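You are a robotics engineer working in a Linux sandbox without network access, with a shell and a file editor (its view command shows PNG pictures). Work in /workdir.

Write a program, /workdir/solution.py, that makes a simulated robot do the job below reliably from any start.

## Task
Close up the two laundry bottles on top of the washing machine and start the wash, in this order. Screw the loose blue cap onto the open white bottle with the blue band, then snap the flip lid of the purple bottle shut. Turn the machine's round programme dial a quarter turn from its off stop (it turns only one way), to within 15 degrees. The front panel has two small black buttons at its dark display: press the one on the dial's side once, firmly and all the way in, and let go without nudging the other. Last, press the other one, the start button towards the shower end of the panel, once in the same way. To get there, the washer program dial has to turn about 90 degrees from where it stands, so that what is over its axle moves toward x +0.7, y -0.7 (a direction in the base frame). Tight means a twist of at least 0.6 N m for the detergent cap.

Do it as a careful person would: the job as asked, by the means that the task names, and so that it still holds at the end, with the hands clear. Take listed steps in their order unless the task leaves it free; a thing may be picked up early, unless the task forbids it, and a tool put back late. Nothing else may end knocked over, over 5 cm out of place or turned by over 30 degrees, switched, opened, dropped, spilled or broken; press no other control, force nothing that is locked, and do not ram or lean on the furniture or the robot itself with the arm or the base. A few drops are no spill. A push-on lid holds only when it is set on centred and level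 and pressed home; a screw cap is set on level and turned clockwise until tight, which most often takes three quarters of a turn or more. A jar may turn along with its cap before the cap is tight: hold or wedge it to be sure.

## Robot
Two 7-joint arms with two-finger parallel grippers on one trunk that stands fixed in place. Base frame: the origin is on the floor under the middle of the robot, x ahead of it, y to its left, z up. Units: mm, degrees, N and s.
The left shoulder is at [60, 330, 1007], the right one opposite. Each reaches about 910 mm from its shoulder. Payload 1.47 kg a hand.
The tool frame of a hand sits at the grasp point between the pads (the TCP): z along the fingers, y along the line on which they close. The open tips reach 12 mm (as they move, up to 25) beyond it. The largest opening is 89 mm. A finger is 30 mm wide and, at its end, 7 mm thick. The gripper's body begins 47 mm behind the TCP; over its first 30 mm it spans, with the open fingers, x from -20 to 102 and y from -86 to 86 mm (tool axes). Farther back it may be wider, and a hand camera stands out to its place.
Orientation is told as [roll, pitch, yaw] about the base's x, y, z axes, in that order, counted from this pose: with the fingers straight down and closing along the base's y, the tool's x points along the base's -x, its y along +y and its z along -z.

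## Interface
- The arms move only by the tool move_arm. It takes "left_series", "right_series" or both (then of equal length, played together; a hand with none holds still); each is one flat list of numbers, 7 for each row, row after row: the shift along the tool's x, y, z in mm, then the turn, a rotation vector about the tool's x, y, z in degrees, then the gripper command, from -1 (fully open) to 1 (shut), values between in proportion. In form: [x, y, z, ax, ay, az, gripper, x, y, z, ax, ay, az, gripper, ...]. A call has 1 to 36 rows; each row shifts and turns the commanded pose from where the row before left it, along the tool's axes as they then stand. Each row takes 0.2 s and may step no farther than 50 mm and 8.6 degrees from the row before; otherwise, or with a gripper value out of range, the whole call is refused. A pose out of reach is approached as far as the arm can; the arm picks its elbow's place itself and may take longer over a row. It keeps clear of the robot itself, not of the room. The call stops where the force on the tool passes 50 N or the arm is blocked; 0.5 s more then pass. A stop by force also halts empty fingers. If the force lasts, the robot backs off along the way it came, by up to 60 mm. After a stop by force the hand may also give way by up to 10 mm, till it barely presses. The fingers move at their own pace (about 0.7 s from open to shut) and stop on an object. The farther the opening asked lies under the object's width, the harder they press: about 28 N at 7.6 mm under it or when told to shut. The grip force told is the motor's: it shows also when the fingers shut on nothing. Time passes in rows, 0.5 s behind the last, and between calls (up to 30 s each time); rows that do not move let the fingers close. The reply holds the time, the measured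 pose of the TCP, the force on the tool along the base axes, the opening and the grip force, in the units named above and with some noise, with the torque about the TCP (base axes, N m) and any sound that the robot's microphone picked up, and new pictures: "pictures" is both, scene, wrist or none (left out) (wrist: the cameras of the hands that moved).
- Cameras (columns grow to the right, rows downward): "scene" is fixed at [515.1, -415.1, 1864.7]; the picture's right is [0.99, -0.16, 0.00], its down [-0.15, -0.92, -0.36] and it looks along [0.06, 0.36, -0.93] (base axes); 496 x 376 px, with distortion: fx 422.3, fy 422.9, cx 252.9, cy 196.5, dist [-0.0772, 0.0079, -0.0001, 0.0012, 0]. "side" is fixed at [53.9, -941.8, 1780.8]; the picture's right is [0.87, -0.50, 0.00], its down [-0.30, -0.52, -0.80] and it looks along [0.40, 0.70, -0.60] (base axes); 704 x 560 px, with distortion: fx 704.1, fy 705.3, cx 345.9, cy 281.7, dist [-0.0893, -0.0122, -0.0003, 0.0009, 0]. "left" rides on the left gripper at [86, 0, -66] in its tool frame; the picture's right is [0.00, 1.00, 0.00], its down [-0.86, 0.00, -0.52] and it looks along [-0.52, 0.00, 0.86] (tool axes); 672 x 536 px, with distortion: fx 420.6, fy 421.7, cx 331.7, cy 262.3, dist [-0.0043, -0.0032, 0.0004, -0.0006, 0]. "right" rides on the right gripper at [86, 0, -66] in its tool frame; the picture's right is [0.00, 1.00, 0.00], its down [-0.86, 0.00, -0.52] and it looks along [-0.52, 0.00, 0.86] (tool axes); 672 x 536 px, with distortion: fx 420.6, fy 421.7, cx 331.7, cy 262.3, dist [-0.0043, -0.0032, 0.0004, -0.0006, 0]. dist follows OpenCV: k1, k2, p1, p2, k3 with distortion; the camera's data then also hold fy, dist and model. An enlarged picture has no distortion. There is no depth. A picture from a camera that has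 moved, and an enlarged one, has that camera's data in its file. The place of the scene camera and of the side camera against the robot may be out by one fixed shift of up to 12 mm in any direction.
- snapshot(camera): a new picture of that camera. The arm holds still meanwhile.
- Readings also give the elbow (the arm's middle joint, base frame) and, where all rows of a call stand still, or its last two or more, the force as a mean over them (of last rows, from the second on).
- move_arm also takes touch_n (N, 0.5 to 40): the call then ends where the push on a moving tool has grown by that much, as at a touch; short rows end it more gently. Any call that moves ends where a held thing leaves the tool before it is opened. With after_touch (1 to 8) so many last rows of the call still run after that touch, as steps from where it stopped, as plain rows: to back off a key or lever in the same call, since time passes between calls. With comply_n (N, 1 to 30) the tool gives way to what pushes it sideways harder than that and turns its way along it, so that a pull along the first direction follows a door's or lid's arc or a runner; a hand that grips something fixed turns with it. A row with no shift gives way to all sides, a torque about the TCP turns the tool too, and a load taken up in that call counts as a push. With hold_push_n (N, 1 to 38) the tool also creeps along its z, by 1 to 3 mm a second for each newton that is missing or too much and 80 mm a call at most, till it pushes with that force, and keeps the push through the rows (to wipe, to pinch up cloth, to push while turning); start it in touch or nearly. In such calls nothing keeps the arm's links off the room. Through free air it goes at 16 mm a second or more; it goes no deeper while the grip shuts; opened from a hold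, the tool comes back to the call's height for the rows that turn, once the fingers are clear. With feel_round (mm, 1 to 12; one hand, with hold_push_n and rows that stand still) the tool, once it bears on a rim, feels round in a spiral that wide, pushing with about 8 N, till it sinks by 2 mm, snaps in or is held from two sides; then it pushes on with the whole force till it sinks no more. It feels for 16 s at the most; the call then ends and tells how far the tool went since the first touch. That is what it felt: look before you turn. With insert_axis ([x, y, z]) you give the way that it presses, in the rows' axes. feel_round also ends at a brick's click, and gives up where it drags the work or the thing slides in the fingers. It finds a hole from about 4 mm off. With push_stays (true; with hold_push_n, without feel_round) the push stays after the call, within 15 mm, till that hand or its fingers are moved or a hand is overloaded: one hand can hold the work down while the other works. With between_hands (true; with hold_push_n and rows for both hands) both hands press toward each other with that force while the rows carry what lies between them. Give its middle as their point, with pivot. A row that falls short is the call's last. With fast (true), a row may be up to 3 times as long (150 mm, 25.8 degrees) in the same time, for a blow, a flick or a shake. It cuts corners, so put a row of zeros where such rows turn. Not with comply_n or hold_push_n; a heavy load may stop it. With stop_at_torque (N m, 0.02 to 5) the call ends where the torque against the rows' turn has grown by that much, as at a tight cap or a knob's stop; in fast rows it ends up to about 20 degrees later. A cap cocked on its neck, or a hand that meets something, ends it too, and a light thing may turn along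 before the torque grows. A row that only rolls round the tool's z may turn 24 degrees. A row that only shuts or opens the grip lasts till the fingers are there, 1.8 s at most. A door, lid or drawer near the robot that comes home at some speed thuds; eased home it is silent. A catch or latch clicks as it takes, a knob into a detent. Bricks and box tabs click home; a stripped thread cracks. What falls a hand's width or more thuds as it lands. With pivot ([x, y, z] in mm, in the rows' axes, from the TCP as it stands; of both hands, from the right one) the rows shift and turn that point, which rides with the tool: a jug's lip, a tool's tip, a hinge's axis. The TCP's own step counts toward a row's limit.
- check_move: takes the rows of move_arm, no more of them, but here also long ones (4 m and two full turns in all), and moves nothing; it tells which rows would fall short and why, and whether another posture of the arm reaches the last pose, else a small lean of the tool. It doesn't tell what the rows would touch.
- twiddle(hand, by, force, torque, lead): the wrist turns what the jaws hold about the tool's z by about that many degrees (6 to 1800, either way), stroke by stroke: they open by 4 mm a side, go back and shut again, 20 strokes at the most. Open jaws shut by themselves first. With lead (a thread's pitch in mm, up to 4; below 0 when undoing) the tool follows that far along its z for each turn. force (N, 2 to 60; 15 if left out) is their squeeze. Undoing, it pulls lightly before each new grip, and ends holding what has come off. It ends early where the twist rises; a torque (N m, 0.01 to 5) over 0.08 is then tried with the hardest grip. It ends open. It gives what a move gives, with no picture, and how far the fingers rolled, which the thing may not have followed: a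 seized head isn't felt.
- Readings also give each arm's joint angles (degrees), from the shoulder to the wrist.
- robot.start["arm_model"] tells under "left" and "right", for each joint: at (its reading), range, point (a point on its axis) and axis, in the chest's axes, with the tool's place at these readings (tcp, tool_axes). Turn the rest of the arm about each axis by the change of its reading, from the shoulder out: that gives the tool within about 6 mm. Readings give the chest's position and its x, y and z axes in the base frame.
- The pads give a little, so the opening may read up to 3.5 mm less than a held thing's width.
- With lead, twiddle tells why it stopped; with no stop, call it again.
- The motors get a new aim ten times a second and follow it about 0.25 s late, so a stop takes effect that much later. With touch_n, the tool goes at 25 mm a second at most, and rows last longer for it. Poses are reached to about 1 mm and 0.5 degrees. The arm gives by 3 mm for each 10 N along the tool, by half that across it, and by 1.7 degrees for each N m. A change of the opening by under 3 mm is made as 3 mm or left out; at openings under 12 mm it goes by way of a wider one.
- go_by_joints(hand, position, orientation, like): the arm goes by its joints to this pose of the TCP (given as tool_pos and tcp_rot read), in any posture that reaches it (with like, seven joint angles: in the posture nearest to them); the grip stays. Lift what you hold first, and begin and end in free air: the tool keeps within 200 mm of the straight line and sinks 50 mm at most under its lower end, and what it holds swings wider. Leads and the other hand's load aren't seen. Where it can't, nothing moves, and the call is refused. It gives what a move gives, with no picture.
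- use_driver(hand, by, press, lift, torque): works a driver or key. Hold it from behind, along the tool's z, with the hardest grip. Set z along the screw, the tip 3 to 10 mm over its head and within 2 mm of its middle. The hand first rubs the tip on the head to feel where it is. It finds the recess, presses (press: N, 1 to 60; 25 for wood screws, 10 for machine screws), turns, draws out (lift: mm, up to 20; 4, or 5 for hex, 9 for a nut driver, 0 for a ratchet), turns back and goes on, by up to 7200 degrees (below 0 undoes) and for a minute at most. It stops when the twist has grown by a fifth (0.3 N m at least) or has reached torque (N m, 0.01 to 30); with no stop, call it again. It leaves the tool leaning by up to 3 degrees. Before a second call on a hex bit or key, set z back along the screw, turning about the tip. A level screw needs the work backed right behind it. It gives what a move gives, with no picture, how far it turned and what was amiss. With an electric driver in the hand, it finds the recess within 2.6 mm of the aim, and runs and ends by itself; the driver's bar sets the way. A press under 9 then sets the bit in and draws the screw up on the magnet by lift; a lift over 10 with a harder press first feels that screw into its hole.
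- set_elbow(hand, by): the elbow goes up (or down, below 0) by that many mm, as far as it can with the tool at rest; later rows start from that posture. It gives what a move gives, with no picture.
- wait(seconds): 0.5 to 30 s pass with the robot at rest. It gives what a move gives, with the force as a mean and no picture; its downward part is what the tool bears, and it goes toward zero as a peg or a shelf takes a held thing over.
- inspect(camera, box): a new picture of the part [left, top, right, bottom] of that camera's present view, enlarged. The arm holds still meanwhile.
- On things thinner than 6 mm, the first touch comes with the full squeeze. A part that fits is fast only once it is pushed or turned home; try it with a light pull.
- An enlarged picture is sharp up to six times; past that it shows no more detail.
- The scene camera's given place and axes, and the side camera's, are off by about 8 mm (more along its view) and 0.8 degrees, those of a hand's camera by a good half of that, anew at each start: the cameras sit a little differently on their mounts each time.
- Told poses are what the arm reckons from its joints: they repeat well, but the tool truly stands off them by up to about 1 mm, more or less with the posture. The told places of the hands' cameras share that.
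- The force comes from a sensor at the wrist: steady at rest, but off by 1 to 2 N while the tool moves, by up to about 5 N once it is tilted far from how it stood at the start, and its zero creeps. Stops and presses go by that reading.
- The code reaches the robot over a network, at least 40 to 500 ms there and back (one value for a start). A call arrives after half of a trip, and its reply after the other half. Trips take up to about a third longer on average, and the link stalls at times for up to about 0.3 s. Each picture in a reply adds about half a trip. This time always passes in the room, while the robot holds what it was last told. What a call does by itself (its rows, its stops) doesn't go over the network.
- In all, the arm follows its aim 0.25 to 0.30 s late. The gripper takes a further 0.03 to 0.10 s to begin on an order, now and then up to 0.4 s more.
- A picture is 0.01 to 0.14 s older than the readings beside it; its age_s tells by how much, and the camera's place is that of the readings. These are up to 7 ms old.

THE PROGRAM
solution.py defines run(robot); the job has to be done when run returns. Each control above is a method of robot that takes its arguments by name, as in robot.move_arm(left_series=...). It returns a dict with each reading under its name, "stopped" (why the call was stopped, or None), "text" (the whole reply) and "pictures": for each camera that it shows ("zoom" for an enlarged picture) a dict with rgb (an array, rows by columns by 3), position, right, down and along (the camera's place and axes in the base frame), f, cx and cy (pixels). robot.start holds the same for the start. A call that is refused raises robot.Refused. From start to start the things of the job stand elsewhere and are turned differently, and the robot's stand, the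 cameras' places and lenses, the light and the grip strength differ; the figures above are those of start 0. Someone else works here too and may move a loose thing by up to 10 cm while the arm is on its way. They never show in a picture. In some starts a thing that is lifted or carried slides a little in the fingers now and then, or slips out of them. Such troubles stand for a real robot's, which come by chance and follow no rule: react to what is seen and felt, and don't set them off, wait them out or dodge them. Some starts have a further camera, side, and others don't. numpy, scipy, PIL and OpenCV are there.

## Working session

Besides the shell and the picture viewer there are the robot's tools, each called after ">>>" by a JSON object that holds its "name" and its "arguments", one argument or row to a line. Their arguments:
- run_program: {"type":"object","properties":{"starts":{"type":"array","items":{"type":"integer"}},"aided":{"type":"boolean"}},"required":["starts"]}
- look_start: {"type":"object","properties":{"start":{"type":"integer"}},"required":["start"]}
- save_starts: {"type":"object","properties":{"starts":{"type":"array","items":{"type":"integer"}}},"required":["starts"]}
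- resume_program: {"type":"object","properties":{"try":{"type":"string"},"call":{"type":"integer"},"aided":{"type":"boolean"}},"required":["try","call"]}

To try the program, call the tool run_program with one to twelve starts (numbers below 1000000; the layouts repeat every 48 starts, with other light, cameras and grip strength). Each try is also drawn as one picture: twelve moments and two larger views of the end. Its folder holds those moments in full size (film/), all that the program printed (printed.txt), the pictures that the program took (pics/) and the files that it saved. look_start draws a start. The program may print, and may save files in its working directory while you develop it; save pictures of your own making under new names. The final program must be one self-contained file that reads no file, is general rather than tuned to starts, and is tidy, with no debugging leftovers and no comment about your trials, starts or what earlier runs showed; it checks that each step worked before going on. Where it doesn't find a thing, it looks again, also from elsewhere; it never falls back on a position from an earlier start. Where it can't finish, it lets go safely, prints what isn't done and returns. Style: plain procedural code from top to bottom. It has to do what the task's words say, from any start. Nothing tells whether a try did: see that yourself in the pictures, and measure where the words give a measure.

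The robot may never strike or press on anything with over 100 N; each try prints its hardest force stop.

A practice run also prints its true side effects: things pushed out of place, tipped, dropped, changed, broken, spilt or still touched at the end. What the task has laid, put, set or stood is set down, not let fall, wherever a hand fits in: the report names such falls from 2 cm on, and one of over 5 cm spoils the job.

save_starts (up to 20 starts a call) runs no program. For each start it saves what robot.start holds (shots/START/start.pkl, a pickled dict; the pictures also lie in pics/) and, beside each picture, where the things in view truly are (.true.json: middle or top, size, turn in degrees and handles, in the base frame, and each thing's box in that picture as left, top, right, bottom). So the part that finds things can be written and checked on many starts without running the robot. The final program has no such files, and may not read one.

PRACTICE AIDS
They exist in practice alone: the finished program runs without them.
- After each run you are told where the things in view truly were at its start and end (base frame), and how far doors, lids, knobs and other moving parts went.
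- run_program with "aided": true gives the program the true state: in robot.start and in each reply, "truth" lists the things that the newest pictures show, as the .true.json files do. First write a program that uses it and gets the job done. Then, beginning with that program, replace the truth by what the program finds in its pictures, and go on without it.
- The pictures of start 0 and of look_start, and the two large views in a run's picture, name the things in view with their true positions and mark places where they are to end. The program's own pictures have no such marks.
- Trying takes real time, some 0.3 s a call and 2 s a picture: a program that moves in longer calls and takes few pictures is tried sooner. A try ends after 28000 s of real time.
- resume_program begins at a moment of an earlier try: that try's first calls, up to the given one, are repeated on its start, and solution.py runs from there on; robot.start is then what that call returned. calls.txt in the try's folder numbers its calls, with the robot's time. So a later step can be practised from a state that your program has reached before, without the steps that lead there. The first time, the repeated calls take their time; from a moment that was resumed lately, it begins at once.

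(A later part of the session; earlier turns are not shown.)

```bash
cd /workdir && ls && cat p1_core.py
```

```text
carve.py
dev.py
e1.py
e2.py
e3.py
fcal.pkl
fcal.py
fcal2.py
fedges.npy
kin.py
mont.py
off.py
p1_core.py
pics
runs
shots
show.py
solution.py
start0
summ.py
t1.py
t2.py
t3.py
t4.py
t5.py
t6.py
t7.py
t8.py
t9.py
vox.pkl
xp.py
"""Close both laundry bottles on the washing machine and start the wash.

Millimetres, degrees, newtons. Once the washer is found, all geometry is in its frame: the origin is on the
floor under the dial's axle, x runs along the panel towards the shower, y into the machine, z up.
Poses are 4 x 4 matrices.
"""
from types import SimpleNamespace

import cv2
import numpy as np
from scipy.ndimage import map_coordinates
from scipy.optimize import least_squares
from scipy.sparse.csgraph import dijkstra
from scipy.spatial.transform import Rotation

HANDS = ("left", "right")
X, Y, Z = np.eye(3)
FULL_OPENING = 89.0

# Dimensions of the washer and of the things on it.
TOP = 850.0
TOP_SIDES, TOP_DEPTH = (-298.0, 300.0), 340.0
BOTTLE_RADIUS, MOUTH_RADIUS, MOUTH_Z = 40.0, 16.3, TOP + 190.0
CAP_RADIUS, CAP_HEIGHT = 21.2, 22.0
COLLAR_RADIUS, COLLAR_Z = 20.0, TOP + 233.0

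# Furniture round the washer: name, lowest corner, highest corner, rounding.
FURNITURE = [
    ("washer", (-298, -2, 0), (300, 600, TOP), 0),
    ("door", (-90, -55, 0), (90, 0, 742), 0),
    ("door", (-170, -65, 0), (170, 0, 720), 0),
    ("door", (-265, -95, 0), (265, 0, 670), 0),
    ("dial", (0, -15, 783), (0, 0, 783), 30),
    ("shelves", (-322, 335, 0), (342, 600, 2200), 0),
    ("handles", (-45, 290, 1460), (75, 335, 1690), 0),
    ("jar", (204, 270, TOP), (204, 270, 975), 50),
    ("shower", (350, -440, 0), (1500, 700, 2200), 0),
    ("wall", (-2000, 560, 0), (2000, 900, 2500), 0),
    ("wall", (-2000, -1500, 0), (2000, -960, 2500), 0),
    ("wall", (-2000, -1500, 0), (-1120, 900, 2500), 0),
    ("floor", (-2000, -2000, 0), (2000, 2000, 560), 0),
]
# The robot's table, mast and head, and the space behind it, in the base frame.
TRUNK = [((-110, -455, 0), (165, 455, 740), 0), ((-70, 0, 0), (-70, 0, 1700), 35),
         ((-70, -40, 1620), (40, 40, 1900), 70), ((-900, -900, 0), (-290, 900, 2500), 0)]
# Rows of spheres that cover the right arm with all joints at zero (the left is its mirror image),
# measured from the shoulder: link, first centre, last centre, radius, count.
ARM_SPHERES = [
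    (0, (0, 0, -200), (0, 0, 0), 66, 4), (1, (0, 80, 0), (0, 75, 70), 58, 2), (1, (0, 35, 115), (0, 0, 135), 54, 2),
    (1, (0, 0, 180), (0, 0, 180), 48, 1), (2, (0, 5, 225), (45, 30, 288), 52, 3),
    (2, (52, -20, 293), (52, -20, 293), 48, 1), (3, (52, -65, 293), (52, -112, 293), 48, 2),
    (3, (15, -112, 332), (-25, -105, 372), 50, 2), (3, (-25, -55, 380), (-25, 8, 385), 52, 2),
    (3, (-25, 0, 435), (-25, 0, 480), 48, 2), (4, (-25, -35, 520), (-25, -55, 590), 42, 3),
    (4, (-25, -50, 635), (-25, 25, 635), 43, 3), (5, (-65, 0, 635), (-101, 0, 635), 44, 2),
    (5, (-101, 0, 670), (-101, 0, 740), 43, 3)]
PAD_SPHERES = 16
JOINT_WEIGHT = np.array([1.0, 1.0, 0.8, 0.8, 0.5, 0.5, 0.25])
TRAVEL_MARGIN = 30.0

now = SimpleNamespace()


class Trouble(Exception):
    """A step could not be done."""


# ------------------------------------------------------------------ geometry

def unit(vector):
    return np.asarray(vector, float) / np.linalg.norm(vector)


def placed(pose, points):
    return np.asarray(points, float) @ pose[:3, :3].T + pose[:3, 3]


def shift(vector):
    pose = np.eye(4)
    pose[:3, 3] = vector
    return pose


def turn(axis, degrees, centre=(0, 0, 0)):
    pose = np.eye(4)
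    pose[:3, :3] = Rotation.from_rotvec(unit(axis) * np.radians(degrees)).as_matrix()
    pose[:3, 3] = centre - pose[:3, :3] @ centre
    return pose


def aimed(point, heading, dip, roll=0.0):
    """Tool pose at a point. With all angles zero it points along +y with its camera on top;
    heading turns it towards +x, dip points it down and roll turns it about its fingers."""
    level = np.eye(4)
    level[:3, :3] = np.stack([Z, X, Y], 1)
    return shift(point) @ turn(Z, -heading) @ turn(X, -dip) @ level @ turn(Z, roll)


def between(start, end, step=20.0, angle=5.0):
    """Poses along the straight move from start (left out) to end; both may be stacks of poses."""
    start, end = np.broadcast_arrays(start, end)
    move = end[..., :3, 3] - start[..., :3, 3]
    spin = Rotation.from_matrix(end[..., :3, :3] @ np.swapaxes(start[..., :3, :3], -1, -2)).as_rotvec()
    count = int(np.ceil(max(1, np.linalg.norm(move, axis=-1).max() / step,
                            np.degrees(np.linalg.norm(spin, axis=-1).max()) / angle)))
    poses = np.repeat(start[None], count, 0)
    for pose, part in zip(poses, np.arange(1, count + 1) / count):
        pose[..., :3, 3] += move * part
        pose[..., :3, :3] = Rotation.from_rotvec(spin * part).as_matrix() @ start[..., :3, :3]
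    return list(poses)


def ring(centre, radius, first=X, second=Y, count=48):
    angle = np.linspace(0, 2 * np.pi, count, endpoint=False)[:, None]
    return centre + radius * (np.cos(angle) * first + np.sin(angle) * second)


def apart(one, other):
    return np.linalg.norm((np.asarray(one) - other)[..., :2], axis=-1)


# ------------------------------------------------------------------ readings

def to_washer():
    return np.linalg.inv(now.washer)


def tool(hand):
    pose = shift(now.reading[hand + "_tool_pos"])
    pose[:3, :3] = Rotation.from_euler("xyz", now.reading[hand + "_tcp_rot"], degrees=True).as_matrix()
    return to_washer() @ pose @ turn(Y, 180)


def joints(hand):
    return np.array(now.reading[hand + "_joint angles"], float)


def opening(hand):
    return now.reading[hand + "_grip_width"]


def force(hand):
    return to_washer()[:3, :3] @ now.reading[hand + "_ft_force"]


def torque(hand):
    return to_washer()[:3, :3] @ now.reading[hand + "_ft_torque"]


def other_hand(hand):
    return HANDS[1 - HANDS.index(hand)]


def shoulder(hand):
    return placed(to_washer(), now.arms[hand].points[0, :3])


def heading_from_shoulder(hand, point):
    way = point - shoulder(hand)
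    return np.degrees(np.arctan2(way[0], way[1]))


# ------------------------------------------------------------------ arm model

def read_arm(start, hand):
    model = start["arm_model"][hand]
    chest = shift(start["chest position"])
    chest[:3, :3] = np.transpose(start["chest axes"])
    points = placed(chest, model["point"])
    axes = np.array([unit(chest[:3, :3] @ axis) for axis in model["axis"]])
    twists = np.zeros((7, 4, 4))
    twists[:, :3, :3] = np.cross(np.eye(3), axes[:, None])
    twists[:, :3, 3] = np.cross(points, axes)
    tcp = shift(model["tcp"])
    tcp[:3, :3] = Rotation.from_matrix(np.transpose(model["tool_axes"])).as_matrix()
    arm = SimpleNamespace(at=np.array(model["at"]), limits=np.array(model["range"]), twists=twists, axes=axes,
                          points=np.c_[points, np.ones(7)], tcp=chest @ tcp)
    at_zero = link_poses(arm, np.zeros((1, 7)), np.eye(4))[0]
    mirror = [1, -1 if hand == "left" else 1, 1]
    spheres = [(link, placed(np.linalg.inv(at_zero[link]), points[0] + centre * mirror), radius)
               for link, first, last, radius, count in ARM_SPHERES for centre in np.linspace(first, last, count)]
    arm.links, arm.centres, arm.radii = (np.array(column) for column in zip(*spheres))
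    return arm


def link_poses(arm, postures, frame):
    angle = np.radians(postures - arm.at)[..., None, None]
    poses = np.eye(4) + np.sin(angle) * arm.twists + (1 - np.cos(angle)) * (arm.twists @ arm.twists)
    for link in range(7):
        frame = poses[:, link] = frame @ poses[:, link]
    return poses


def tool_poses(hand, postures):
    arm = now.arms[hand]
    return link_poses(arm, np.atleast_2d(postures), to_washer())[:, 6] @ arm.tcp


def solve(hand, goals, postures, rounds):
    """Least joint motion from each posture to its goal pose. Returns the postures and which ones got there."""
    arm, frame = now.arms[hand], to_washer()
    postures = postures.copy()
    goals = np.broadcast_to(goals, (len(postures), 4, 4))
    active = np.arange(len(postures))
    for _ in range(rounds):
        links = link_poses(arm, postures[active], frame)
        pose, goal = links[:, 6] @ arm.tcp, goals[active]
        spin = Rotation.from_matrix(goal[:, :3, :3] @ pose[:, :3, :3].transpose(0, 2, 1)).as_rotvec()
        error = np.c_[goal[:, :3, 3] - pose[:, :3, 3], 200 * spin]
        off = np.linalg.norm(error, axis=1) > 0.7
        active, links, pose, error = active[off], links[off], pose[off], error[off]
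        if not len(active):
            break
        axes = np.einsum("nlij,lj->nli", links[..., :3, :3], arm.axes)
        levers = pose[:, None, :3, 3] - np.einsum("nlij,lj->nli", links[..., :3, :], arm.points)
        jacobian = np.concatenate([np.cross(axes, levers), 200 * axes], 2)
        damped = jacobian.transpose(0, 2, 1) @ jacobian + 60 * np.eye(6)
        change = np.degrees(jacobian @ np.linalg.solve(damped, error[..., None]))[..., 0]
        change *= np.minimum(1, 20 / np.abs(change).max(1, keepdims=True))
        postures[active] = np.clip(postures[active] + change, arm.limits[:, 0] + 5, arm.limits[:, 1] - 5)
    return postures, ~np.isin(np.arange(len(postures)), active)


def tip_reach(width):
    """How far the fingertips stand beyond the TCP at an opening."""
    return np.sqrt(55 ** 2 - (width / 2 - 9) ** 2) - 30


def hand_spheres(width):
    """Spheres (x, y, z, radius) that cover a hand, in its tool frame; the fingers' ends come first."""
    half, tip = width / 2, tip_reach(width)
    pads = [(x, side * (half + 4), tip - back, 7) for side in (-1, 1) for x in (-9, 9) for back in (6, 16, 26, 36)]
    links = [(0, side * y, z, radius) for side in (-1, 1)
             for y, z, radius in ((half + 10, tip - 50, 17), (half + 24, tip - 72, 19), (half / 2 + 32, -80, 20))]
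    body = [(0, y, -66, 21) for y in (-30, 0, 30)] + [(0, y, z, 37) for y in (-17, 17) for z in (-88, -118)]
    camera = [(92, 0, -78, 24), (62, 0, -103, 15), (-44, -10, -97, 25), (-44, 10, -97, 25)]
    return np.array(pads + links + body + camera, float)


def body_spheres(hand, postures, width):
    """Centres (posture, sphere, 3), radii and link numbers of the spheres of hand and arm."""
    arm, spheres = now.arms[hand], hand_spheres(width)
    links = np.r_[np.full(len(spheres), 6), arm.links]
    centres = np.r_[placed(arm.tcp, spheres[:, :3]), arm.centres]
    poses = link_poses(arm, postures, to_washer())
    moved = np.empty((len(postures), len(links), 3))
    for link in range(7):
        moved[:, links == link] = centres[links == link] @ poses[:, link, :3, :3].transpose(0, 2, 1) \
            + poses[:, link, None, :3, 3]
    return moved, np.r_[spheres[:, 3], arm.radii], links


def loose_things():
    """The things on the washer as upright capsules: name, lower end, upper end, radius."""
    shapes = {"bottle": [((0, 0), TOP, TOP + 115, 41), ((0, 0), TOP, MOUTH_Z - 10, 24)],
              "cap": [((0, 0), TOP, TOP + 4, 26)],
              "purple": [(offset, TOP, TOP + 165, 30) for offset in ((-18, 0), (18, 0))]
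              + [((0, 0), TOP, TOP + 190, 32), ((0, 0), TOP, COLLAR_Z - 8, 25)],
              "lid": [((0, 0), COLLAR_Z + 15, COLLAR_Z + 20, 25)]}
    return [(name, np.r_[place[:2] + offset, low], np.r_[place[:2] + offset, high], radius)
            for name, place in now.things.items() for offset, low, high, radius in shapes[name]]


def box_distance(points, low, high):
    outside = points - np.clip(points, low, high)
    return np.sqrt(np.einsum("...i,...i", outside, outside))


def sphere_gaps(centres, radii, others, other_radii):
    square = (centres ** 2).sum(-1)[..., None] + (others ** 2).sum(-1)[..., None, :] \
        - 2 * centres @ np.swapaxes(others, -1, -2)
    return np.sqrt(np.maximum(square, 0)) - radii[:, None] - other_radii


def clearance(hand, postures, width=None, touch=(), carried=()):
    """Smallest gap between the arm and anything else, for each posture.
    The fingers' ends may meet the things named in touch; those named in carried are left out."""
    centres, radii, links = body_spheres(hand, np.atleast_2d(postures), opening(hand) if width is None else width)
    gaps = np.full(centres.shape[:2], np.inf)
    for name, low, high, rounding in FURNITURE + loose_things():
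        if name not in carried:
            part = slice(PAD_SPHERES if name in touch else 0, None)
            gaps[:, part] = np.minimum(gaps[:, part], box_distance(centres[:, part], low, high) - rounding)
    in_base = placed(now.washer, centres)
    for low, high, rounding in TRUNK:
        gaps = np.minimum(gaps, box_distance(in_base, low, high) - rounding - 10)
    gaps = (gaps - radii)[:, links > 0].min(1)
    other = other_hand(hand)
    others, other_radii, _ = body_spheres(other, joints(other)[None], opening(other))
    gaps = np.minimum(gaps, sphere_gaps(centres, radii, others[0], other_radii).min((1, 2)) - 15)
    hand_end = (links == 6) & (np.arange(len(links)) >= PAD_SPHERES // 2)
    for far, near, spare in ((links >= 4, links <= 1, 10), (links == 6, (links == 2) | (links == 3), 5),
                             (hand_end & (radii < 30), links == 4, -10)):
        gaps = np.minimum(gaps, sphere_gaps(centres[:, far], radii[far], centres[:, near], radii[near]).min((1, 2))
                          - spare)
    return gaps


# ------------------------------------------------------------------ planning

def trace(hand, postures, waypoints, **shape):
    """Follow straight tool moves through the waypoints (posture, waypoint, 4, 4) as the arm would.
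    Returns the last postures and, for each, the least clearance (-inf if it falls short) and joint reserve."""
    limits, postures = now.arms[hand].limits, postures.copy()
    gaps, reserve = np.full(len(postures), np.inf), np.full(len(postures), np.inf)
    last = tool_poses(hand, postures)
    for waypoint in np.swapaxes(waypoints, 0, 1):
        for poses in between(last, waypoint):
            alive = np.flatnonzero(gaps > 0)
            if not len(alive):
                return postures, gaps, reserve
            after, reached = solve(hand, poses[alive], postures[alive], 8)
            reached &= np.abs(after - postures[alive]).max(1) < 22
            postures[alive] = after
            gaps[alive] = np.where(reached, np.minimum(gaps[alive], clearance(hand, after, **shape)), -np.inf)
            to_limit = np.minimum(after - limits[:, 0], limits[:, 1] - after).min(1)
            reserve[alive] = np.minimum(reserve[alive], np.minimum(to_limit, after[:, 3] - 12))
        last = waypoint
    return postures, gaps, reserve


def choose(hand, routes, costs=0.0, least=4.0, tries=600, **shape):
    """Pick the route (a list of tool poses) and the posture at its first pose that keep clearest of everything
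    and lie near the present posture. Returns None if no route can be run."""
    routes, limits, here = np.array(routes), now.arms[hand].limits, joints(hand)
    costs = np.broadcast_to(costs, len(routes))
    wrists = routes[..., :3, 3] - 247 * routes[..., :3, 2]
    in_reach = np.flatnonzero((np.linalg.norm(wrists - shoulder(hand), axis=-1) < 720).all(1))
    if not len(in_reach):
        return None
    index = np.tile(in_reach, max(4, tries // len(in_reach)))
    spread = now.random.choice([15, 40, 80], (len(index), 1)) * (np.arange(len(index)) >= len(in_reach))[:, None]
    seeds = np.clip(here + spread * now.random.normal(size=(len(index), 7)), limits[:, 0] + 20, limits[:, 1] - 20)
    entries, reached = solve(hand, routes[index, 0], seeds, 40)
    index, entries = index[reached], entries[reached]
    if not len(index):
        return None
    entry_gaps = clearance(hand, entries, shape.get("width"))
    keep = entry_gaps > least
    if not keep.any():
        return None
    index, entries, entry_gaps = index[keep], entries[keep], entry_gaps[keep]
    _, gaps, reserve = trace(hand, entries, routes[index], **shape)
    effort = np.linalg.norm((entries - here) * JOINT_WEIGHT, axis=1)
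    score = (np.minimum(gaps, 20) + 0.3 * np.minimum(np.minimum(gaps, entry_gaps), 40) + 0.6 * np.minimum(reserve, 25)
             - 0.07 * effort - costs[index])
    order = [i for i in np.argsort(-score) if gaps[i] > least and reserve[i] > 6]
    return [SimpleNamespace(hand=hand, index=index[i], route=routes[index[i]], entry=entries[i], score=score[i],
                            gap=gaps[i]) for i in order[:6]] or None


def joint_steps(start, end, step):
    count = max(1, int(np.ceil(np.abs((end - start) * [1, 1, 1, 1, 1, 1, 0.4]).max() / step)))
    return np.linspace(start, end, count + 1)[1:]


def joint_way(hand, goal):
    """Postures that lead clear of everything to the goal posture (shortest way in a random roadmap), or None."""
    ends, limits = np.array([joints(hand), goal]), now.arms[hand].limits
    end_gaps = clearance(hand, ends)

    def spare(postures):
        from_ends = np.linalg.norm((postures[:, None] - ends) * JOINT_WEIGHT, axis=2)
        return clearance(hand, postures) - np.minimum(TRAVEL_MARGIN, (end_gaps - 2 + 0.5 * from_ends).min(1))

    for spread in (12, 25, 45):
        nodes = ends[0] + now.random.random((400, 1)) * (ends[1] - ends[0]) + now.random.normal(0, spread, (400, 7))
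        nodes = np.clip(nodes, limits[:, 0] + 12, limits[:, 1] - 12)
        nodes = np.r_[ends, nodes[spare(nodes) > 5][:80]]
        length = np.linalg.norm((nodes[:, None] - nodes) * JOINT_WEIGHT, axis=2) ** 1.1 + 8
        checked = set()
        for _ in range(200):
            before = dijkstra(length, indices=1, return_predecessors=True)[1]
            if before[0] < 0:
                break
            way = [0]
            while way[-1] != 1:
                way.append(before[way[-1]])
            for edge in zip(way, way[1:]):
                if edge not in checked and spare(joint_steps(*nodes[list(edge)], 2.5)).min() < 0:
                    length[edge] = length[edge[::-1]] = 0
                    break
                checked.add(edge)
            else:
                return nodes[way]
    return None


# ------------------------------------------------------------------ moving

def call(control, **arguments):
    now.reading = getattr(now.robot, control)(**arguments)
    return now.reading


def play(hand, rows, **options):
    """Run rows of tool steps (x, y, z, ax, ay, az) at the hand's present grip. Returns why they stopped, or None."""
    for first in range(0, len(rows), 36):
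        series = [float(value) for row in rows[first:first + 36] for value in (*row, now.grip[hand])]
        if call("move_arm", **{hand + "_series": series}, **options)["stopped"]:
            return now.reading["stopped"]
    return None


def glide(hand, *waypoints, step=30.0, angle=7.0, **options):
    """Move the tool in straight lines through the waypoints. Returns why it stopped, or None."""
    poses = [tool(hand)]
    for waypoint in waypoints:
        poses += between(poses[-1], waypoint, step, angle)
    steps = [np.linalg.inv(before) @ after for before, after in zip(poses, poses[1:])]
    rows = [np.r_[each[:3, 3], Rotation.from_matrix(each[:3, :3]).as_rotvec(degrees=True)] for each in steps]
    return play(hand, rows, **options)


def set_opening(hand, width, **options):
    now.grip[hand] = 1 - 2 * width / FULL_OPENING
    return play(hand, np.zeros((2, 6)), **options)


def walk(hand, way):
    """Go along a joint way in short steps; in long ones the arm may settle for quite another posture."""
    for posture in np.concatenate([joint_steps(start, end, 10) for start, end in zip(way, way[1:])]):
        pose = now.washer @ tool_poses(hand, posture)[0] @ turn(Y, 180)
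        angles = Rotation.from_matrix(pose[:3, :3]).as_euler("xyz", degrees=True)
        try:
            call("go_by_joints", hand=hand, position=pose[:3, 3].tolist(), orientation=angles.tolist(),
                 like=posture.tolist())
        except now.robot.Refused:
            return False
        if now.reading["stopped"] or np.abs(joints(hand) - posture).max() > 12:
            return False
    return True


def enter(plans):
    """Bring the hand to the first pose of the best plan that it finds a way to, and return that plan."""
    for plan in plans or []:
        hand = plan.hand
        end, gap, _ = trace(hand, joints(hand)[None], plan.route[None, :1])
        end_gap = min(clearance(hand, [joints(hand), plan.entry]).min() - 2, TRAVEL_MARGIN)
        if gap[0] > end_gap and np.abs(end[0] - plan.entry).max() < 4:
            if not glide(hand, plan.route[0]):
                return plan
            continue
        way = joint_way(hand, plan.entry)
        if way is not None and walk(hand, way):
            return plan
    raise Trouble("the arm found no clear way")


def begin(robot):
    now.robot, now.reading, now.random = robot, robot.start, np.random.default_rng(0)
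    now.washer, now.things = np.eye(4), {}
    now.arms = {hand: read_arm(robot.start, hand) for hand in HANDS}
    now.grip = {hand: -1.0 for hand in HANDS}
```

```bash
cd /workdir && cat dev.py off.py t9.py show.py mont.py && ls runs && cat shots/0/pics/000_scene.true.json
```

```text
import pickle, json, glob, os, numpy as np, cv2
from mont import mont
def load(s):
    d=pickle.load(open(f'/workdir/shots/{s}/start.pkl','rb'))
    th={}
    for f in glob.glob(f'/workdir/shots/{s}/pics/*.true.json'):
        for t in json.load(open(f))['things']: th[t['name']]=t
    return d,th
def frame(th):
    dial=th['washer program dial']; P=np.array(dial['pivot'],float); P[2]=0
    n=np.array(dial['axis'],float); n/=np.linalg.norm(n); u=np.array([n[1],-n[0],0])
    T=np.eye(4); T[:3,0]=u; T[:3,1]=n; T[:3,3]=P
    return T
def tf(T,P): return np.asarray(P,float)@T[:3,:3].T+T[:3,3]
def proj(c,P):
    q=np.asarray(P,float)-np.array(c['position'])
    z=q@np.array(c['along']); x=q@np.array(c['right'])/z; y=q@np.array(c['down'])/z
    if c.get('dist') is not None:
        k1,k2,p1,p2,k3=c['dist']; r2=x*x+y*y; g=1+k1*r2+k2*r2*r2+k3*r2**3
        x,y=x*g+2*p1*x*y+p2*(r2+2*x*x), y*g+p1*(r2+2*y*y)+2*p2*x*y
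    return np.stack([c['cx']+c['f']*x,c['cy']+c.get('fy',c['f'])*y],-1)
def ortho(c,T,o,a,b,na,nb,step):
    A,B=np.meshgrid(np.arange(na)*step,np.arange(nb)*step)
    P=np.array(o,float)+A[...,None]*np.array(a,float)+B[...,None]*np.array(b,float)
    uv=proj(c,tf(T,P)).astype(np.float32)
    return cv2.remap(c['rgb'],uv[...,0],uv[...,1],cv2.INTER_CUBIC)
def grid(im,o0,o1,s0,s1,step,every=50):
    im=np.ascontiguousarray(im[...,::-1])
    h,w=im.shape[:2]
    for k in range(-2000,2500,every):
        x=int(round((k-o0)*s0/step)); y=int(round((k-o1)*s1/step))
        if 0<=x<w: cv2.line(im,(x,0),(x,12),(0,255,255),1); cv2.putText(im,str(k),(x-12,24),0,0.35,(0,0,255),1); im[::6,x]=(0,200,0)
        if 0<=y<h: cv2.line(im,(0,y),(12,y),(0,255,255),1); cv2.putText(im,str(k),(14,y+4),0,0.35,(0,0,255),1); im[y,::6]=(0,200,0)
    return im
# offline harness
import time, sys
from dev import load, frame
exec(open('/workdir/p1_core.py').read())
np.set_printoptions(precision=1,suppress=True,linewidth=170)
def setup(s):
    d,th=load(s); begin(SimpleNamespace(start=d)); now.reading=dict(d); now.washer=frame(th)
    now.things={'bottle':placed(to_washer(),th['detergent bottle']['centre']),'cap':np.array([-47,96,861.]),'purple':np.array([93,165,1083.]),'lid':np.array([93,195,1100.])}
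    return d,th
def put(hand,q,width=None):
    P=now.washer@tool_poses(hand,q)[0]@turn(Y,180)
    now.reading[hand+'_joint angles']=list(q); now.reading[hand+'_tool_pos']=list(P[:3,3]); now.reading[hand+'_tcp_rot']=list(Rotation.from_matrix(P[:3,:3]).as_euler('xyz',degrees=True))
    if width is not None: now.reading[hand+'_grip_width']=width
from off import *
for s in range(0,48,3):
    setup(s); print(s,[ (np.abs(tool_poses(h,joints(h))[0]-tool(h)).max().round(2), clearance(h,joints(h))) for h in HANDS])
setup(0); t=time.time()
routes=[[aimed((0,-90,783),0,0,r),aimed((0,-35,783),0,0,r),aimed((0,-35,783),0,0,r+90)] for r in(-90,-45,0)]
for h in HANDS:
    P=choose(h,routes,touch=('dial',)); print(time.time()-t,[(p.index,p.entry,round(p.gap),round(p.score)) for p in P or []])
    if P: print(joint_way(h,P[0].entry),time.time()-t)
import sys,pickle,numpy as np
from mont import mont
run=sys.argv[1]; cols=int(sys.argv[2]); names=sys.argv[3:]
ims=[]
for n in names:
    r=pickle.load(open(f'runs/{run}/{n}.pkl','rb')); p=list(r['pictures'].values())[0]; ims.append(np.ascontiguousarray(p['rgb'][...,::-1]))
    print(n,p['rgb'].shape,p['f'],p['cx'],p['cy'])
mont(ims,'/tmp/m.png',cols=cols,labels=names)
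import sys, cv2, numpy as np
def mont(files,out,cols=3,scale=1.0,labels=None):
    ims=[cv2.imread(f) if isinstance(f,str) else f for f in files]
    h=max(i.shape[0] for i in ims); w=max(i.shape[1] for i in ims)
    rows=(len(ims)+cols-1)//cols
    M=np.zeros((rows*h,cols*w,3),np.uint8)
    for k,i in enumerate(ims):
        r,c=divmod(k,cols); M[r*h:r*h+i.shape[0],c*w:c*w+i.shape[1]]=i
        if labels: cv2.putText(M,str(labels[k]),(c*w+5,r*h+22),0,0.7,(0,255,255),2)
    if scale!=1: M=cv2.resize(M,None,fx=scale,fy=scale,interpolation=cv2.INTER_AREA if scale<1 else cv2.INTER_CUBIC)
    cv2.imwrite(out,M)
if __name__=='__main__':
    cam=sys.argv[1]; ss=sys.argv[2:]
    mont([f'shots/{s}/pics/000_{cam}.png' for s in ss],'/tmp/m.png',cols=3,labels=ss)
004_start0
005_start21
006_start21
007_start21
008_start21
009_start21
{"time_s": 0.0, "things": [{"name": "detergent bottle", "centre": [537.0, 81.0, 945.0], "size": [80.0, 80.0, 190.0], "yaw": -37.0, "tilt": 0, "foot_top_z": [850.0, 1040.0], "box": [220, 121, 253, 176]}, {"name": "wool wash flip lid", "centre": [843.0, -62.0, 1098.0], "handles": [[850.0, -55.0, 1113.0]], "moves": "turns", "axis": [-0.71, 0.71, 0.0], "pivot": [834.0, -71.0, 1083.0], "now": 120.0, "shut_open": [0.0, 150.0], "box": [379, 144, 398, 162]}, {"name": "washer program dial", "centre": [625.0, -149.0, 783.0], "handles": [[622.0, -152.0, 783.0]], "moves": "turns", "axis": [0.71, 0.71, 0.0], "pivot": [637.0, -136.0, 783.0], "now": 0.0, "shut_open": [0.0, 310.0], "box": [274, 240, 292, 256]}, {"name": "washer temperature button", "centre": [731.0, -233.0, 758.0], "handles": [[730.0, -234.0, 758.0]], "moves": "slides", "axis": [0.71, 0.71, 0.0], "now": -0.0, "shut_open": [0.0, 3.0], "box": [321, 270, 333, 279]}, {"name": "washer start button", "centre":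 [811.0, -313.0, 758.0], "handles": [[810.0, -314.0, 758.0]], "moves": "slides", "axis": [0.71, 0.71, 0.0], "now": -0.0, "shut_open": [0.0, 3.0], "box": [358, 296, 370, 305]}, {"name": "detergent cap", "centre": [672.0, -35.0, 861.0], "size": [43.0, 42.0, 22.0], "yaw": -135.0, "tilt": 0, "foot_top_z": [850.0, 872.0], "box": [286, 186, 304, 204]}, {"name": "toilet roll", "centre": [856.0, 247.0, 1172.0], "size": [111.0, 96.0, 98.0], "yaw": -72.0, "tilt": 0, "foot_top_z": [1123.0, 1221.0], "box": [337, -5, 391, 48]}]}
```

View /workdir/start0/pics/000_side.png

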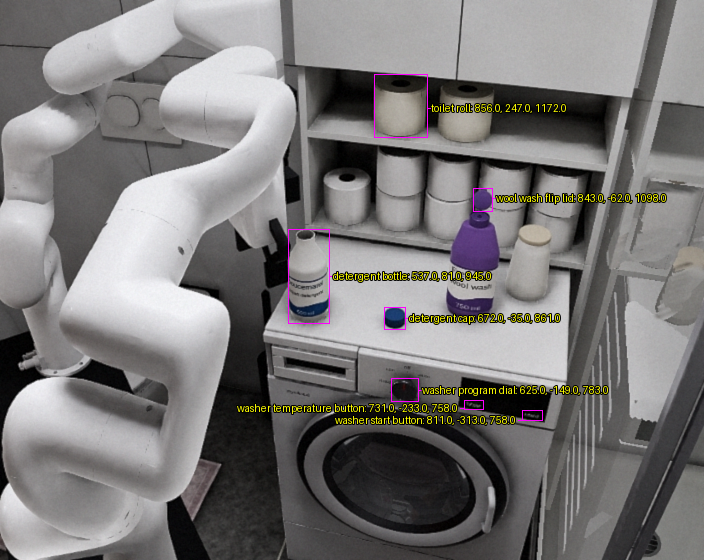

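View /workdir/start0/pics/000_scene.png

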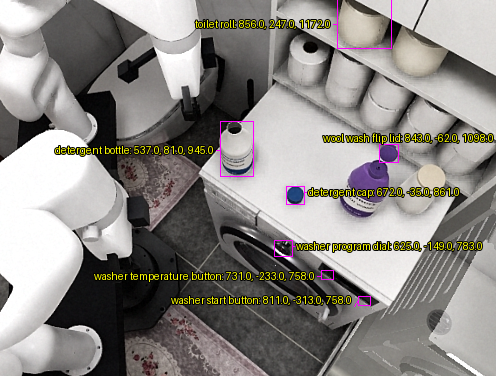

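```bash
cd /workdir && cat fcal.py fcal2.py; cat xp.py; for r in runs/*; do echo $r; ls $r | head -40 | tr '\n' ' '; echo; done
```

```text
from dev import *; from kin import *
from scipy.optimize import least_squares
from scipy.ndimage import map_coordinates
np.set_printoptions(precision=2,suppress=True,linewidth=170)
def toolcam(d,h):
    c=d['pictures'][h]; R=rpy2R(d[h+'_tcp_rot']); p=np.array(d[h+'_tool_pos'])
    return R.T@(c['position']-p),R.T@np.stack([c['right'],c['down'],c['along']],1)
TC=[toolcam(load(s)[0],h) for s in range(48) for h in('left','right')]
print(np.mean([t[0] for t in TC],0),np.std([t[0] for t in TC],0),np.round(np.mean([t[1] for t in TC],0),5).tolist())
P0=np.mean([t[0] for t in TC],0); U,_,V=np.linalg.svd(np.mean([t[1] for t in TC],0)); R0=U@V
def edges(m):
    y1,y2,xo,zt,yp,zp,xp=m
    E=[((xo,y1,10.5),(xo,y1,-1)),((xo,y2,-7),(xo,y2,-22)),((xo,y1-1.2,zt),(xo,y1-4.5,zt)),((11,yp,zp),(-10,yp,zp)),((xp,yp,6),(xp,yp,-22))]
    A=[];B=[]
    for s in(1,-1):
        for (a,b),n in zip(E,(8,10,4,12,14)):
            a=np.array(a)*[1,s,1];b=np.array(b)*[1,s,1]
            A+=list(np.linspace(a,b,n)); B+=[(b-a)*s]*n
    return np.array(A),np.array(B)
def cam(c,x):
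    R=Rotation.from_rotvec(np.radians(x[3:6])).as_matrix()@R0
    return dict(c,position=P0+x[:3],right=R[:,0],down=R[:,1],along=R[:,2])
def normals(c,A,B):
    uv=proj(c,A); t=proj(c,A+0.01*B)-uv; n=np.c_[t[:,1],-t[:,0]]; n/=np.linalg.norm(n,axis=1)[:,None]
    mid=proj(c,np.c_[0*A[:,0]+5,np.sign(A[:,1])*47,0*A[:,0]-5]); n*=np.sign(((uv-mid)*n).sum(1))[:,None]
    return uv,n
def fit(c,m):
    g=cv2.GaussianBlur(np.minimum(c['rgb'].mean(2),255).astype(np.float32),(0,0),0.7); A,B=edges(m); x=np.zeros(7)
    for reach in(24,12,6,3,3):
        uv,n=normals(cam(c,x),A,B); t=np.arange(-reach,reach+.01,.25)
        S=uv[:,None]+t[None,:,None]*n[:,None]; pr=map_coordinates(g,[S[...,1],S[...,0]],order=1,mode='nearest')
        gr=np.gradient(pr,axis=1)*(np.minimum.accumulate(pr,1)<60)*(np.maximum.accumulate(pr,1)<=pr+1)
        if reach>4: gr=gr/(pr+20)
        k=gr.argmax(1); w=np.clip(gr-0.5*gr.max(1,keepdims=True),0,None)*(np.abs(np.arange(len(t))-k[:,None])<=8)
        off=(w*t).sum(1)/(w.sum(1)+1e-9); ok=(pr[:,-1]-pr[:,0]>60)&(pr[:,0]<60); E=uv+off[:,None]*n
        f=lambda x:np.r_[(((proj(cam(c,x),A)-E)*n).sum(1)+x[6])[ok]/0.3,x/[3,3,3,.3,.3,.3,.3]*2]
        x=least_squares(f,x,loss='soft_l1').x
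    r=f(x)[:-7]*.3
    return x,E[ok],n[ok],ok,np.median(np.abs(r))
C=[load(s)[0]['pictures'][h] for s in range(48) for h in('left','right')]
m=np.array([52.3,53.3,15,12,44.5,11,-15.])
for it in range(4):
    F=[fit(c,m) for c in C]; good=[i for i,f in enumerate(F) if f[3].mean()>0.7 and f[4]<0.5]
    X=np.array([F[i][0] for i in good])
    def res(mm):
        A,B=edges(mm); out=[]
        for i,x0 in zip(good,X):
            _,E,n,ok,_=F[i]; g=lambda x:((proj(cam(C[i],x),A[ok])-E)*n).sum(1)+x[6]
            r=g(x0); J=np.stack([(g(x0+e*1e-3)-r)/1e-3 for e in np.eye(7)],1); w=1/np.sqrt(1+(F[i][4]*0+np.abs(g(x0)-g(x0)))**2)
            Wp=np.diag(1/np.array([3,3,3,.3,.3,.3,.3])); keep=KEEP[i]
            Aa=np.vstack([J[keep]/0.6,Wp]); b=np.r_[r[keep]/0.6,Wp@x0]; dx=np.linalg.lstsq(Aa,-b,rcond=None)[0]; out.append(Aa@dx+b)
        return np.concatenate(out)
    A,B=edges(m); KEEP={i:np.abs(((proj(cam(C[i],F[i][0]),A[F[i][3]])-F[i][1])*F[i][2]).sum(1)+F[i][0][6])<max(0.6,3*F[i][4]) for i in good}
    print(len(good),'mean',X.mean(0),'sd',X.std(0),'res',np.median([F[i][4] for i in good]))
    m=least_squares(lambda mm:np.r_[res(mm),1e3*(mm[4]-44.5),1e3*(mm[2]-15)],m,diff_step=1e-3).x; print('m',m)

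pickle.dump((m,{i:F[i] for i in good}),open('fcal.pkl','wb'))
src=open('fcal.py').read().split('C=[load')[0]; exec(src)
E0=np.array([((14,53,11),(14,53,0)),((14,54,-6),(14,54,-21)),((14,51.5,13),(14,48.5,13)),((11,44.5,12),(-10,44.5,12)),((-15,44.5,6),(-15,44.5,-20))],float)
NS=(8,10,4,12,14)
def edges(E):
    A=[];B=[]
    for s in(1,-1):
        for (a,b),n in zip(E,NS):
            a=a*[1,s,1];b=b*[1,s,1]
            A+=list(np.linspace(a,b,n)); B+=[(b-a)*s]*n
    return np.array(A),np.array(B)
if __name__=='__main__':
  C=[load(s)[0]['pictures'][h] for s in range(48) for h in('left','right')]
  E=E0.copy()
  for it in range(6):
    F=[fit(c,E) for c in C]; good=[i for i,f in enumerate(F) if f[3].mean()>0.7 and f[4]<0.4]
    X=np.array([F[i][0] for i in good]); mu=X.mean(0)
    print(len(good),'mean',mu,'sd',X.std(0),'res',np.median([F[i][4] for i in good]))
    A,B=edges(E); Rz=np.full((len(good),len(A)),np.nan)
    for k,i in enumerate(good):
        x,Ed,n,ok,_=F[i]; x=x-mu
        Rz[k,ok]=((Ed-proj(cam(C[i],x),A[ok]))*n).sum(1)-x[6]
    r=np.nanmedian(Rz,0); r=(r[:48]+r[48:])/2
    c=cam(C[0],np.zeros(7)); uv,n=normals(c,A,B); k=0
    for j,N in enumerate(NS):
        pf=np.polyfit(np.linspace(0,1,N),r[k:k+N],1)
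        for e,idx in((0,k),(1,k+N-1)):
            z=(A[idx]-c['position'])@c['along']; E[j,e]+=np.polyval(pf,e)*z/c['f']*(n[idx,0]*c['right']+n[idx,1]*c['down'])
        k+=N
  print(np.round(E,2).tolist()); print(r); np.save('fedges.npy',E)
import pickle, os
S={}
def note(r,tag=''):
    S['r']=r
    return r
def pose(h): return np.array(S['r'][h+'_tool_pos']),rpy2R(S['r'][h+'_tcp_rot'])
def rows_to(p0,R0,p1,R1,g,step=40,turn=8):
    rv=Rotation.from_matrix(R0.T@R1).as_rotvec()
    n=int(max(1,np.ceil(np.linalg.norm(p1-p0)/step),np.ceil(np.degrees(np.linalg.norm(rv))/turn)))
    out=[];R=R0
    for i in range(n):
        out.append([*(R.T@(p1-p0)/n),*np.degrees(rv/n),g]); R=R@Rotation.from_rotvec(rv/n).as_matrix()
    return out
def play(h,rows,**k):
    for i in range(0,len(rows),36):
        r=note(S['robot'].move_arm(**{h+'_series':[float(x) for row in rows[i:i+36] for x in row]},**k))
        if r['stopped']: print('STOP',r['stopped']); break
    return r
def goto(h,p,R=None,g=None,step=40,**k):
    p0,R0=pose(h)
    if R is None: R=R0
    if g is not None: S[h+'g']=g
    r=play(h,rows_to(p0,R0,np.array(p,float),R,S.get(h+'g',-1),step),**k)
    p1,R1=pose(h); print('goto',h,np.round(p1-p,1),round(np.degrees(Rotation.from_matrix(R1.T@R).magnitude()),1),r[h+'_joint angles'],r[h+'_ft_force'],r[h+'_grip_width'])
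    return r
def jgo(h,p,R,like=None):
    k={} if like is None else {'like':[float(x) for x in like]}
    try:
        r=note(S['robot'].go_by_joints(hand=h,position=[float(x) for x in p],orientation=[float(x) for x in R2rpy(R)],**k))
        print('jgo',h,r['time'],r['stopped'],np.round(pose(h)[0]-p,1),r[h+'_joint angles'],like)
        return r
    except S['robot'].Refused as e: print('REFUSED',e)
def shot(name,cam,box=None):
    r=S['robot'].snapshot(camera=cam) if box is None else S['robot'].inspect(camera=cam,box=box)
    pickle.dump(r,open(name+'.pkl','wb'))
    return list(r['pictures'].values())[0]
def begin(robot):
    np.set_printoptions(precision=2,suppress=True,linewidth=150)
    S['robot']=robot; S['r']=robot.start
def W(u,v,z): return S['T'][:3,:3]@np.array([u,v,z],float)+S['T'][:3,3]
def Wd(u,v,z): return S['T'][:3,:3]@np.array([u,v,z],float)
def setT(x,y,a):
    T=np.eye(4); T[:3,:3]=rotv([0,0,1],a-90); T[:2,3]=x,y; S['T']=T
def proj(c,P):
    q=np.asarray(P,float)-np.array(c['position']); z=q@c['along']
    return np.array([c['cx']+c['f']*(q@c['right'])/z,c['cy']+c.get('fy',c['f'])*(q@c['down'])/z])
def zoom(name,h,c,P,half):
    x,y=proj(c,P); x=np.clip(x,half,671-half); y=np.clip(y,half,535-half)
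    return shot(name,h,[int(x-half),int(y-half),int(x+half),int(y+half)])
runs/004_start0
a1.pkl a10.pkl a11.pkl a12.pkl a13.pkl a2.pkl a3.pkl a4.pkl a5.pkl a6.pkl a7.pkl a8.pkl a9.pkl calls.txt film film.png pics printed.txt solution.py 
runs/005_start21
c0.pkl c1.pkl c10.pkl c11.pkl c12.pkl c13.pkl c14.pkl c15.pkl c16.pkl c17.pkl c18.pkl c19.pkl c2.pkl c20.pkl c21.pkl c22.pkl c23.pkl c24.pkl c25.pkl c26.pkl c27.pkl c28.pkl c29.pkl c3.pkl c30.pkl c31.pkl c32.pkl c33.pkl c34.pkl c35.pkl c36.pkl c37.pkl c38.pkl c39.pkl c4.pkl c40.pkl c41.pkl c42.pkl c43.pkl c5.pkl 
runs/006_start21
calls.txt film film.png pics printed.txt solution.py 
runs/007_start21
calls.txt film film.png pics printed.txt solution.py 
runs/008_start21
calls.txt film film.png pics printed.txt solution.py 
runs/009_start21
c0.pkl c1.pkl c10.pkl c11.pkl c12.pkl c13.pkl c14.pkl c15.pkl c16.pkl c17.pkl c18.pkl c19.pkl c2.pkl c20.pkl c21.pkl c22.pkl c23.pkl c24.pkl c25.pkl c26.pkl c27.pkl c28.pkl c29.pkl c3.pkl c30.pkl c31.pkl c32.pkl c33.pkl c34.pkl c35.pkl c36.pkl c37.pkl c38.pkl c39.pkl c4.pkl c40.pkl c41.pkl c42.pkl c43.pkl c5.pkl 
```

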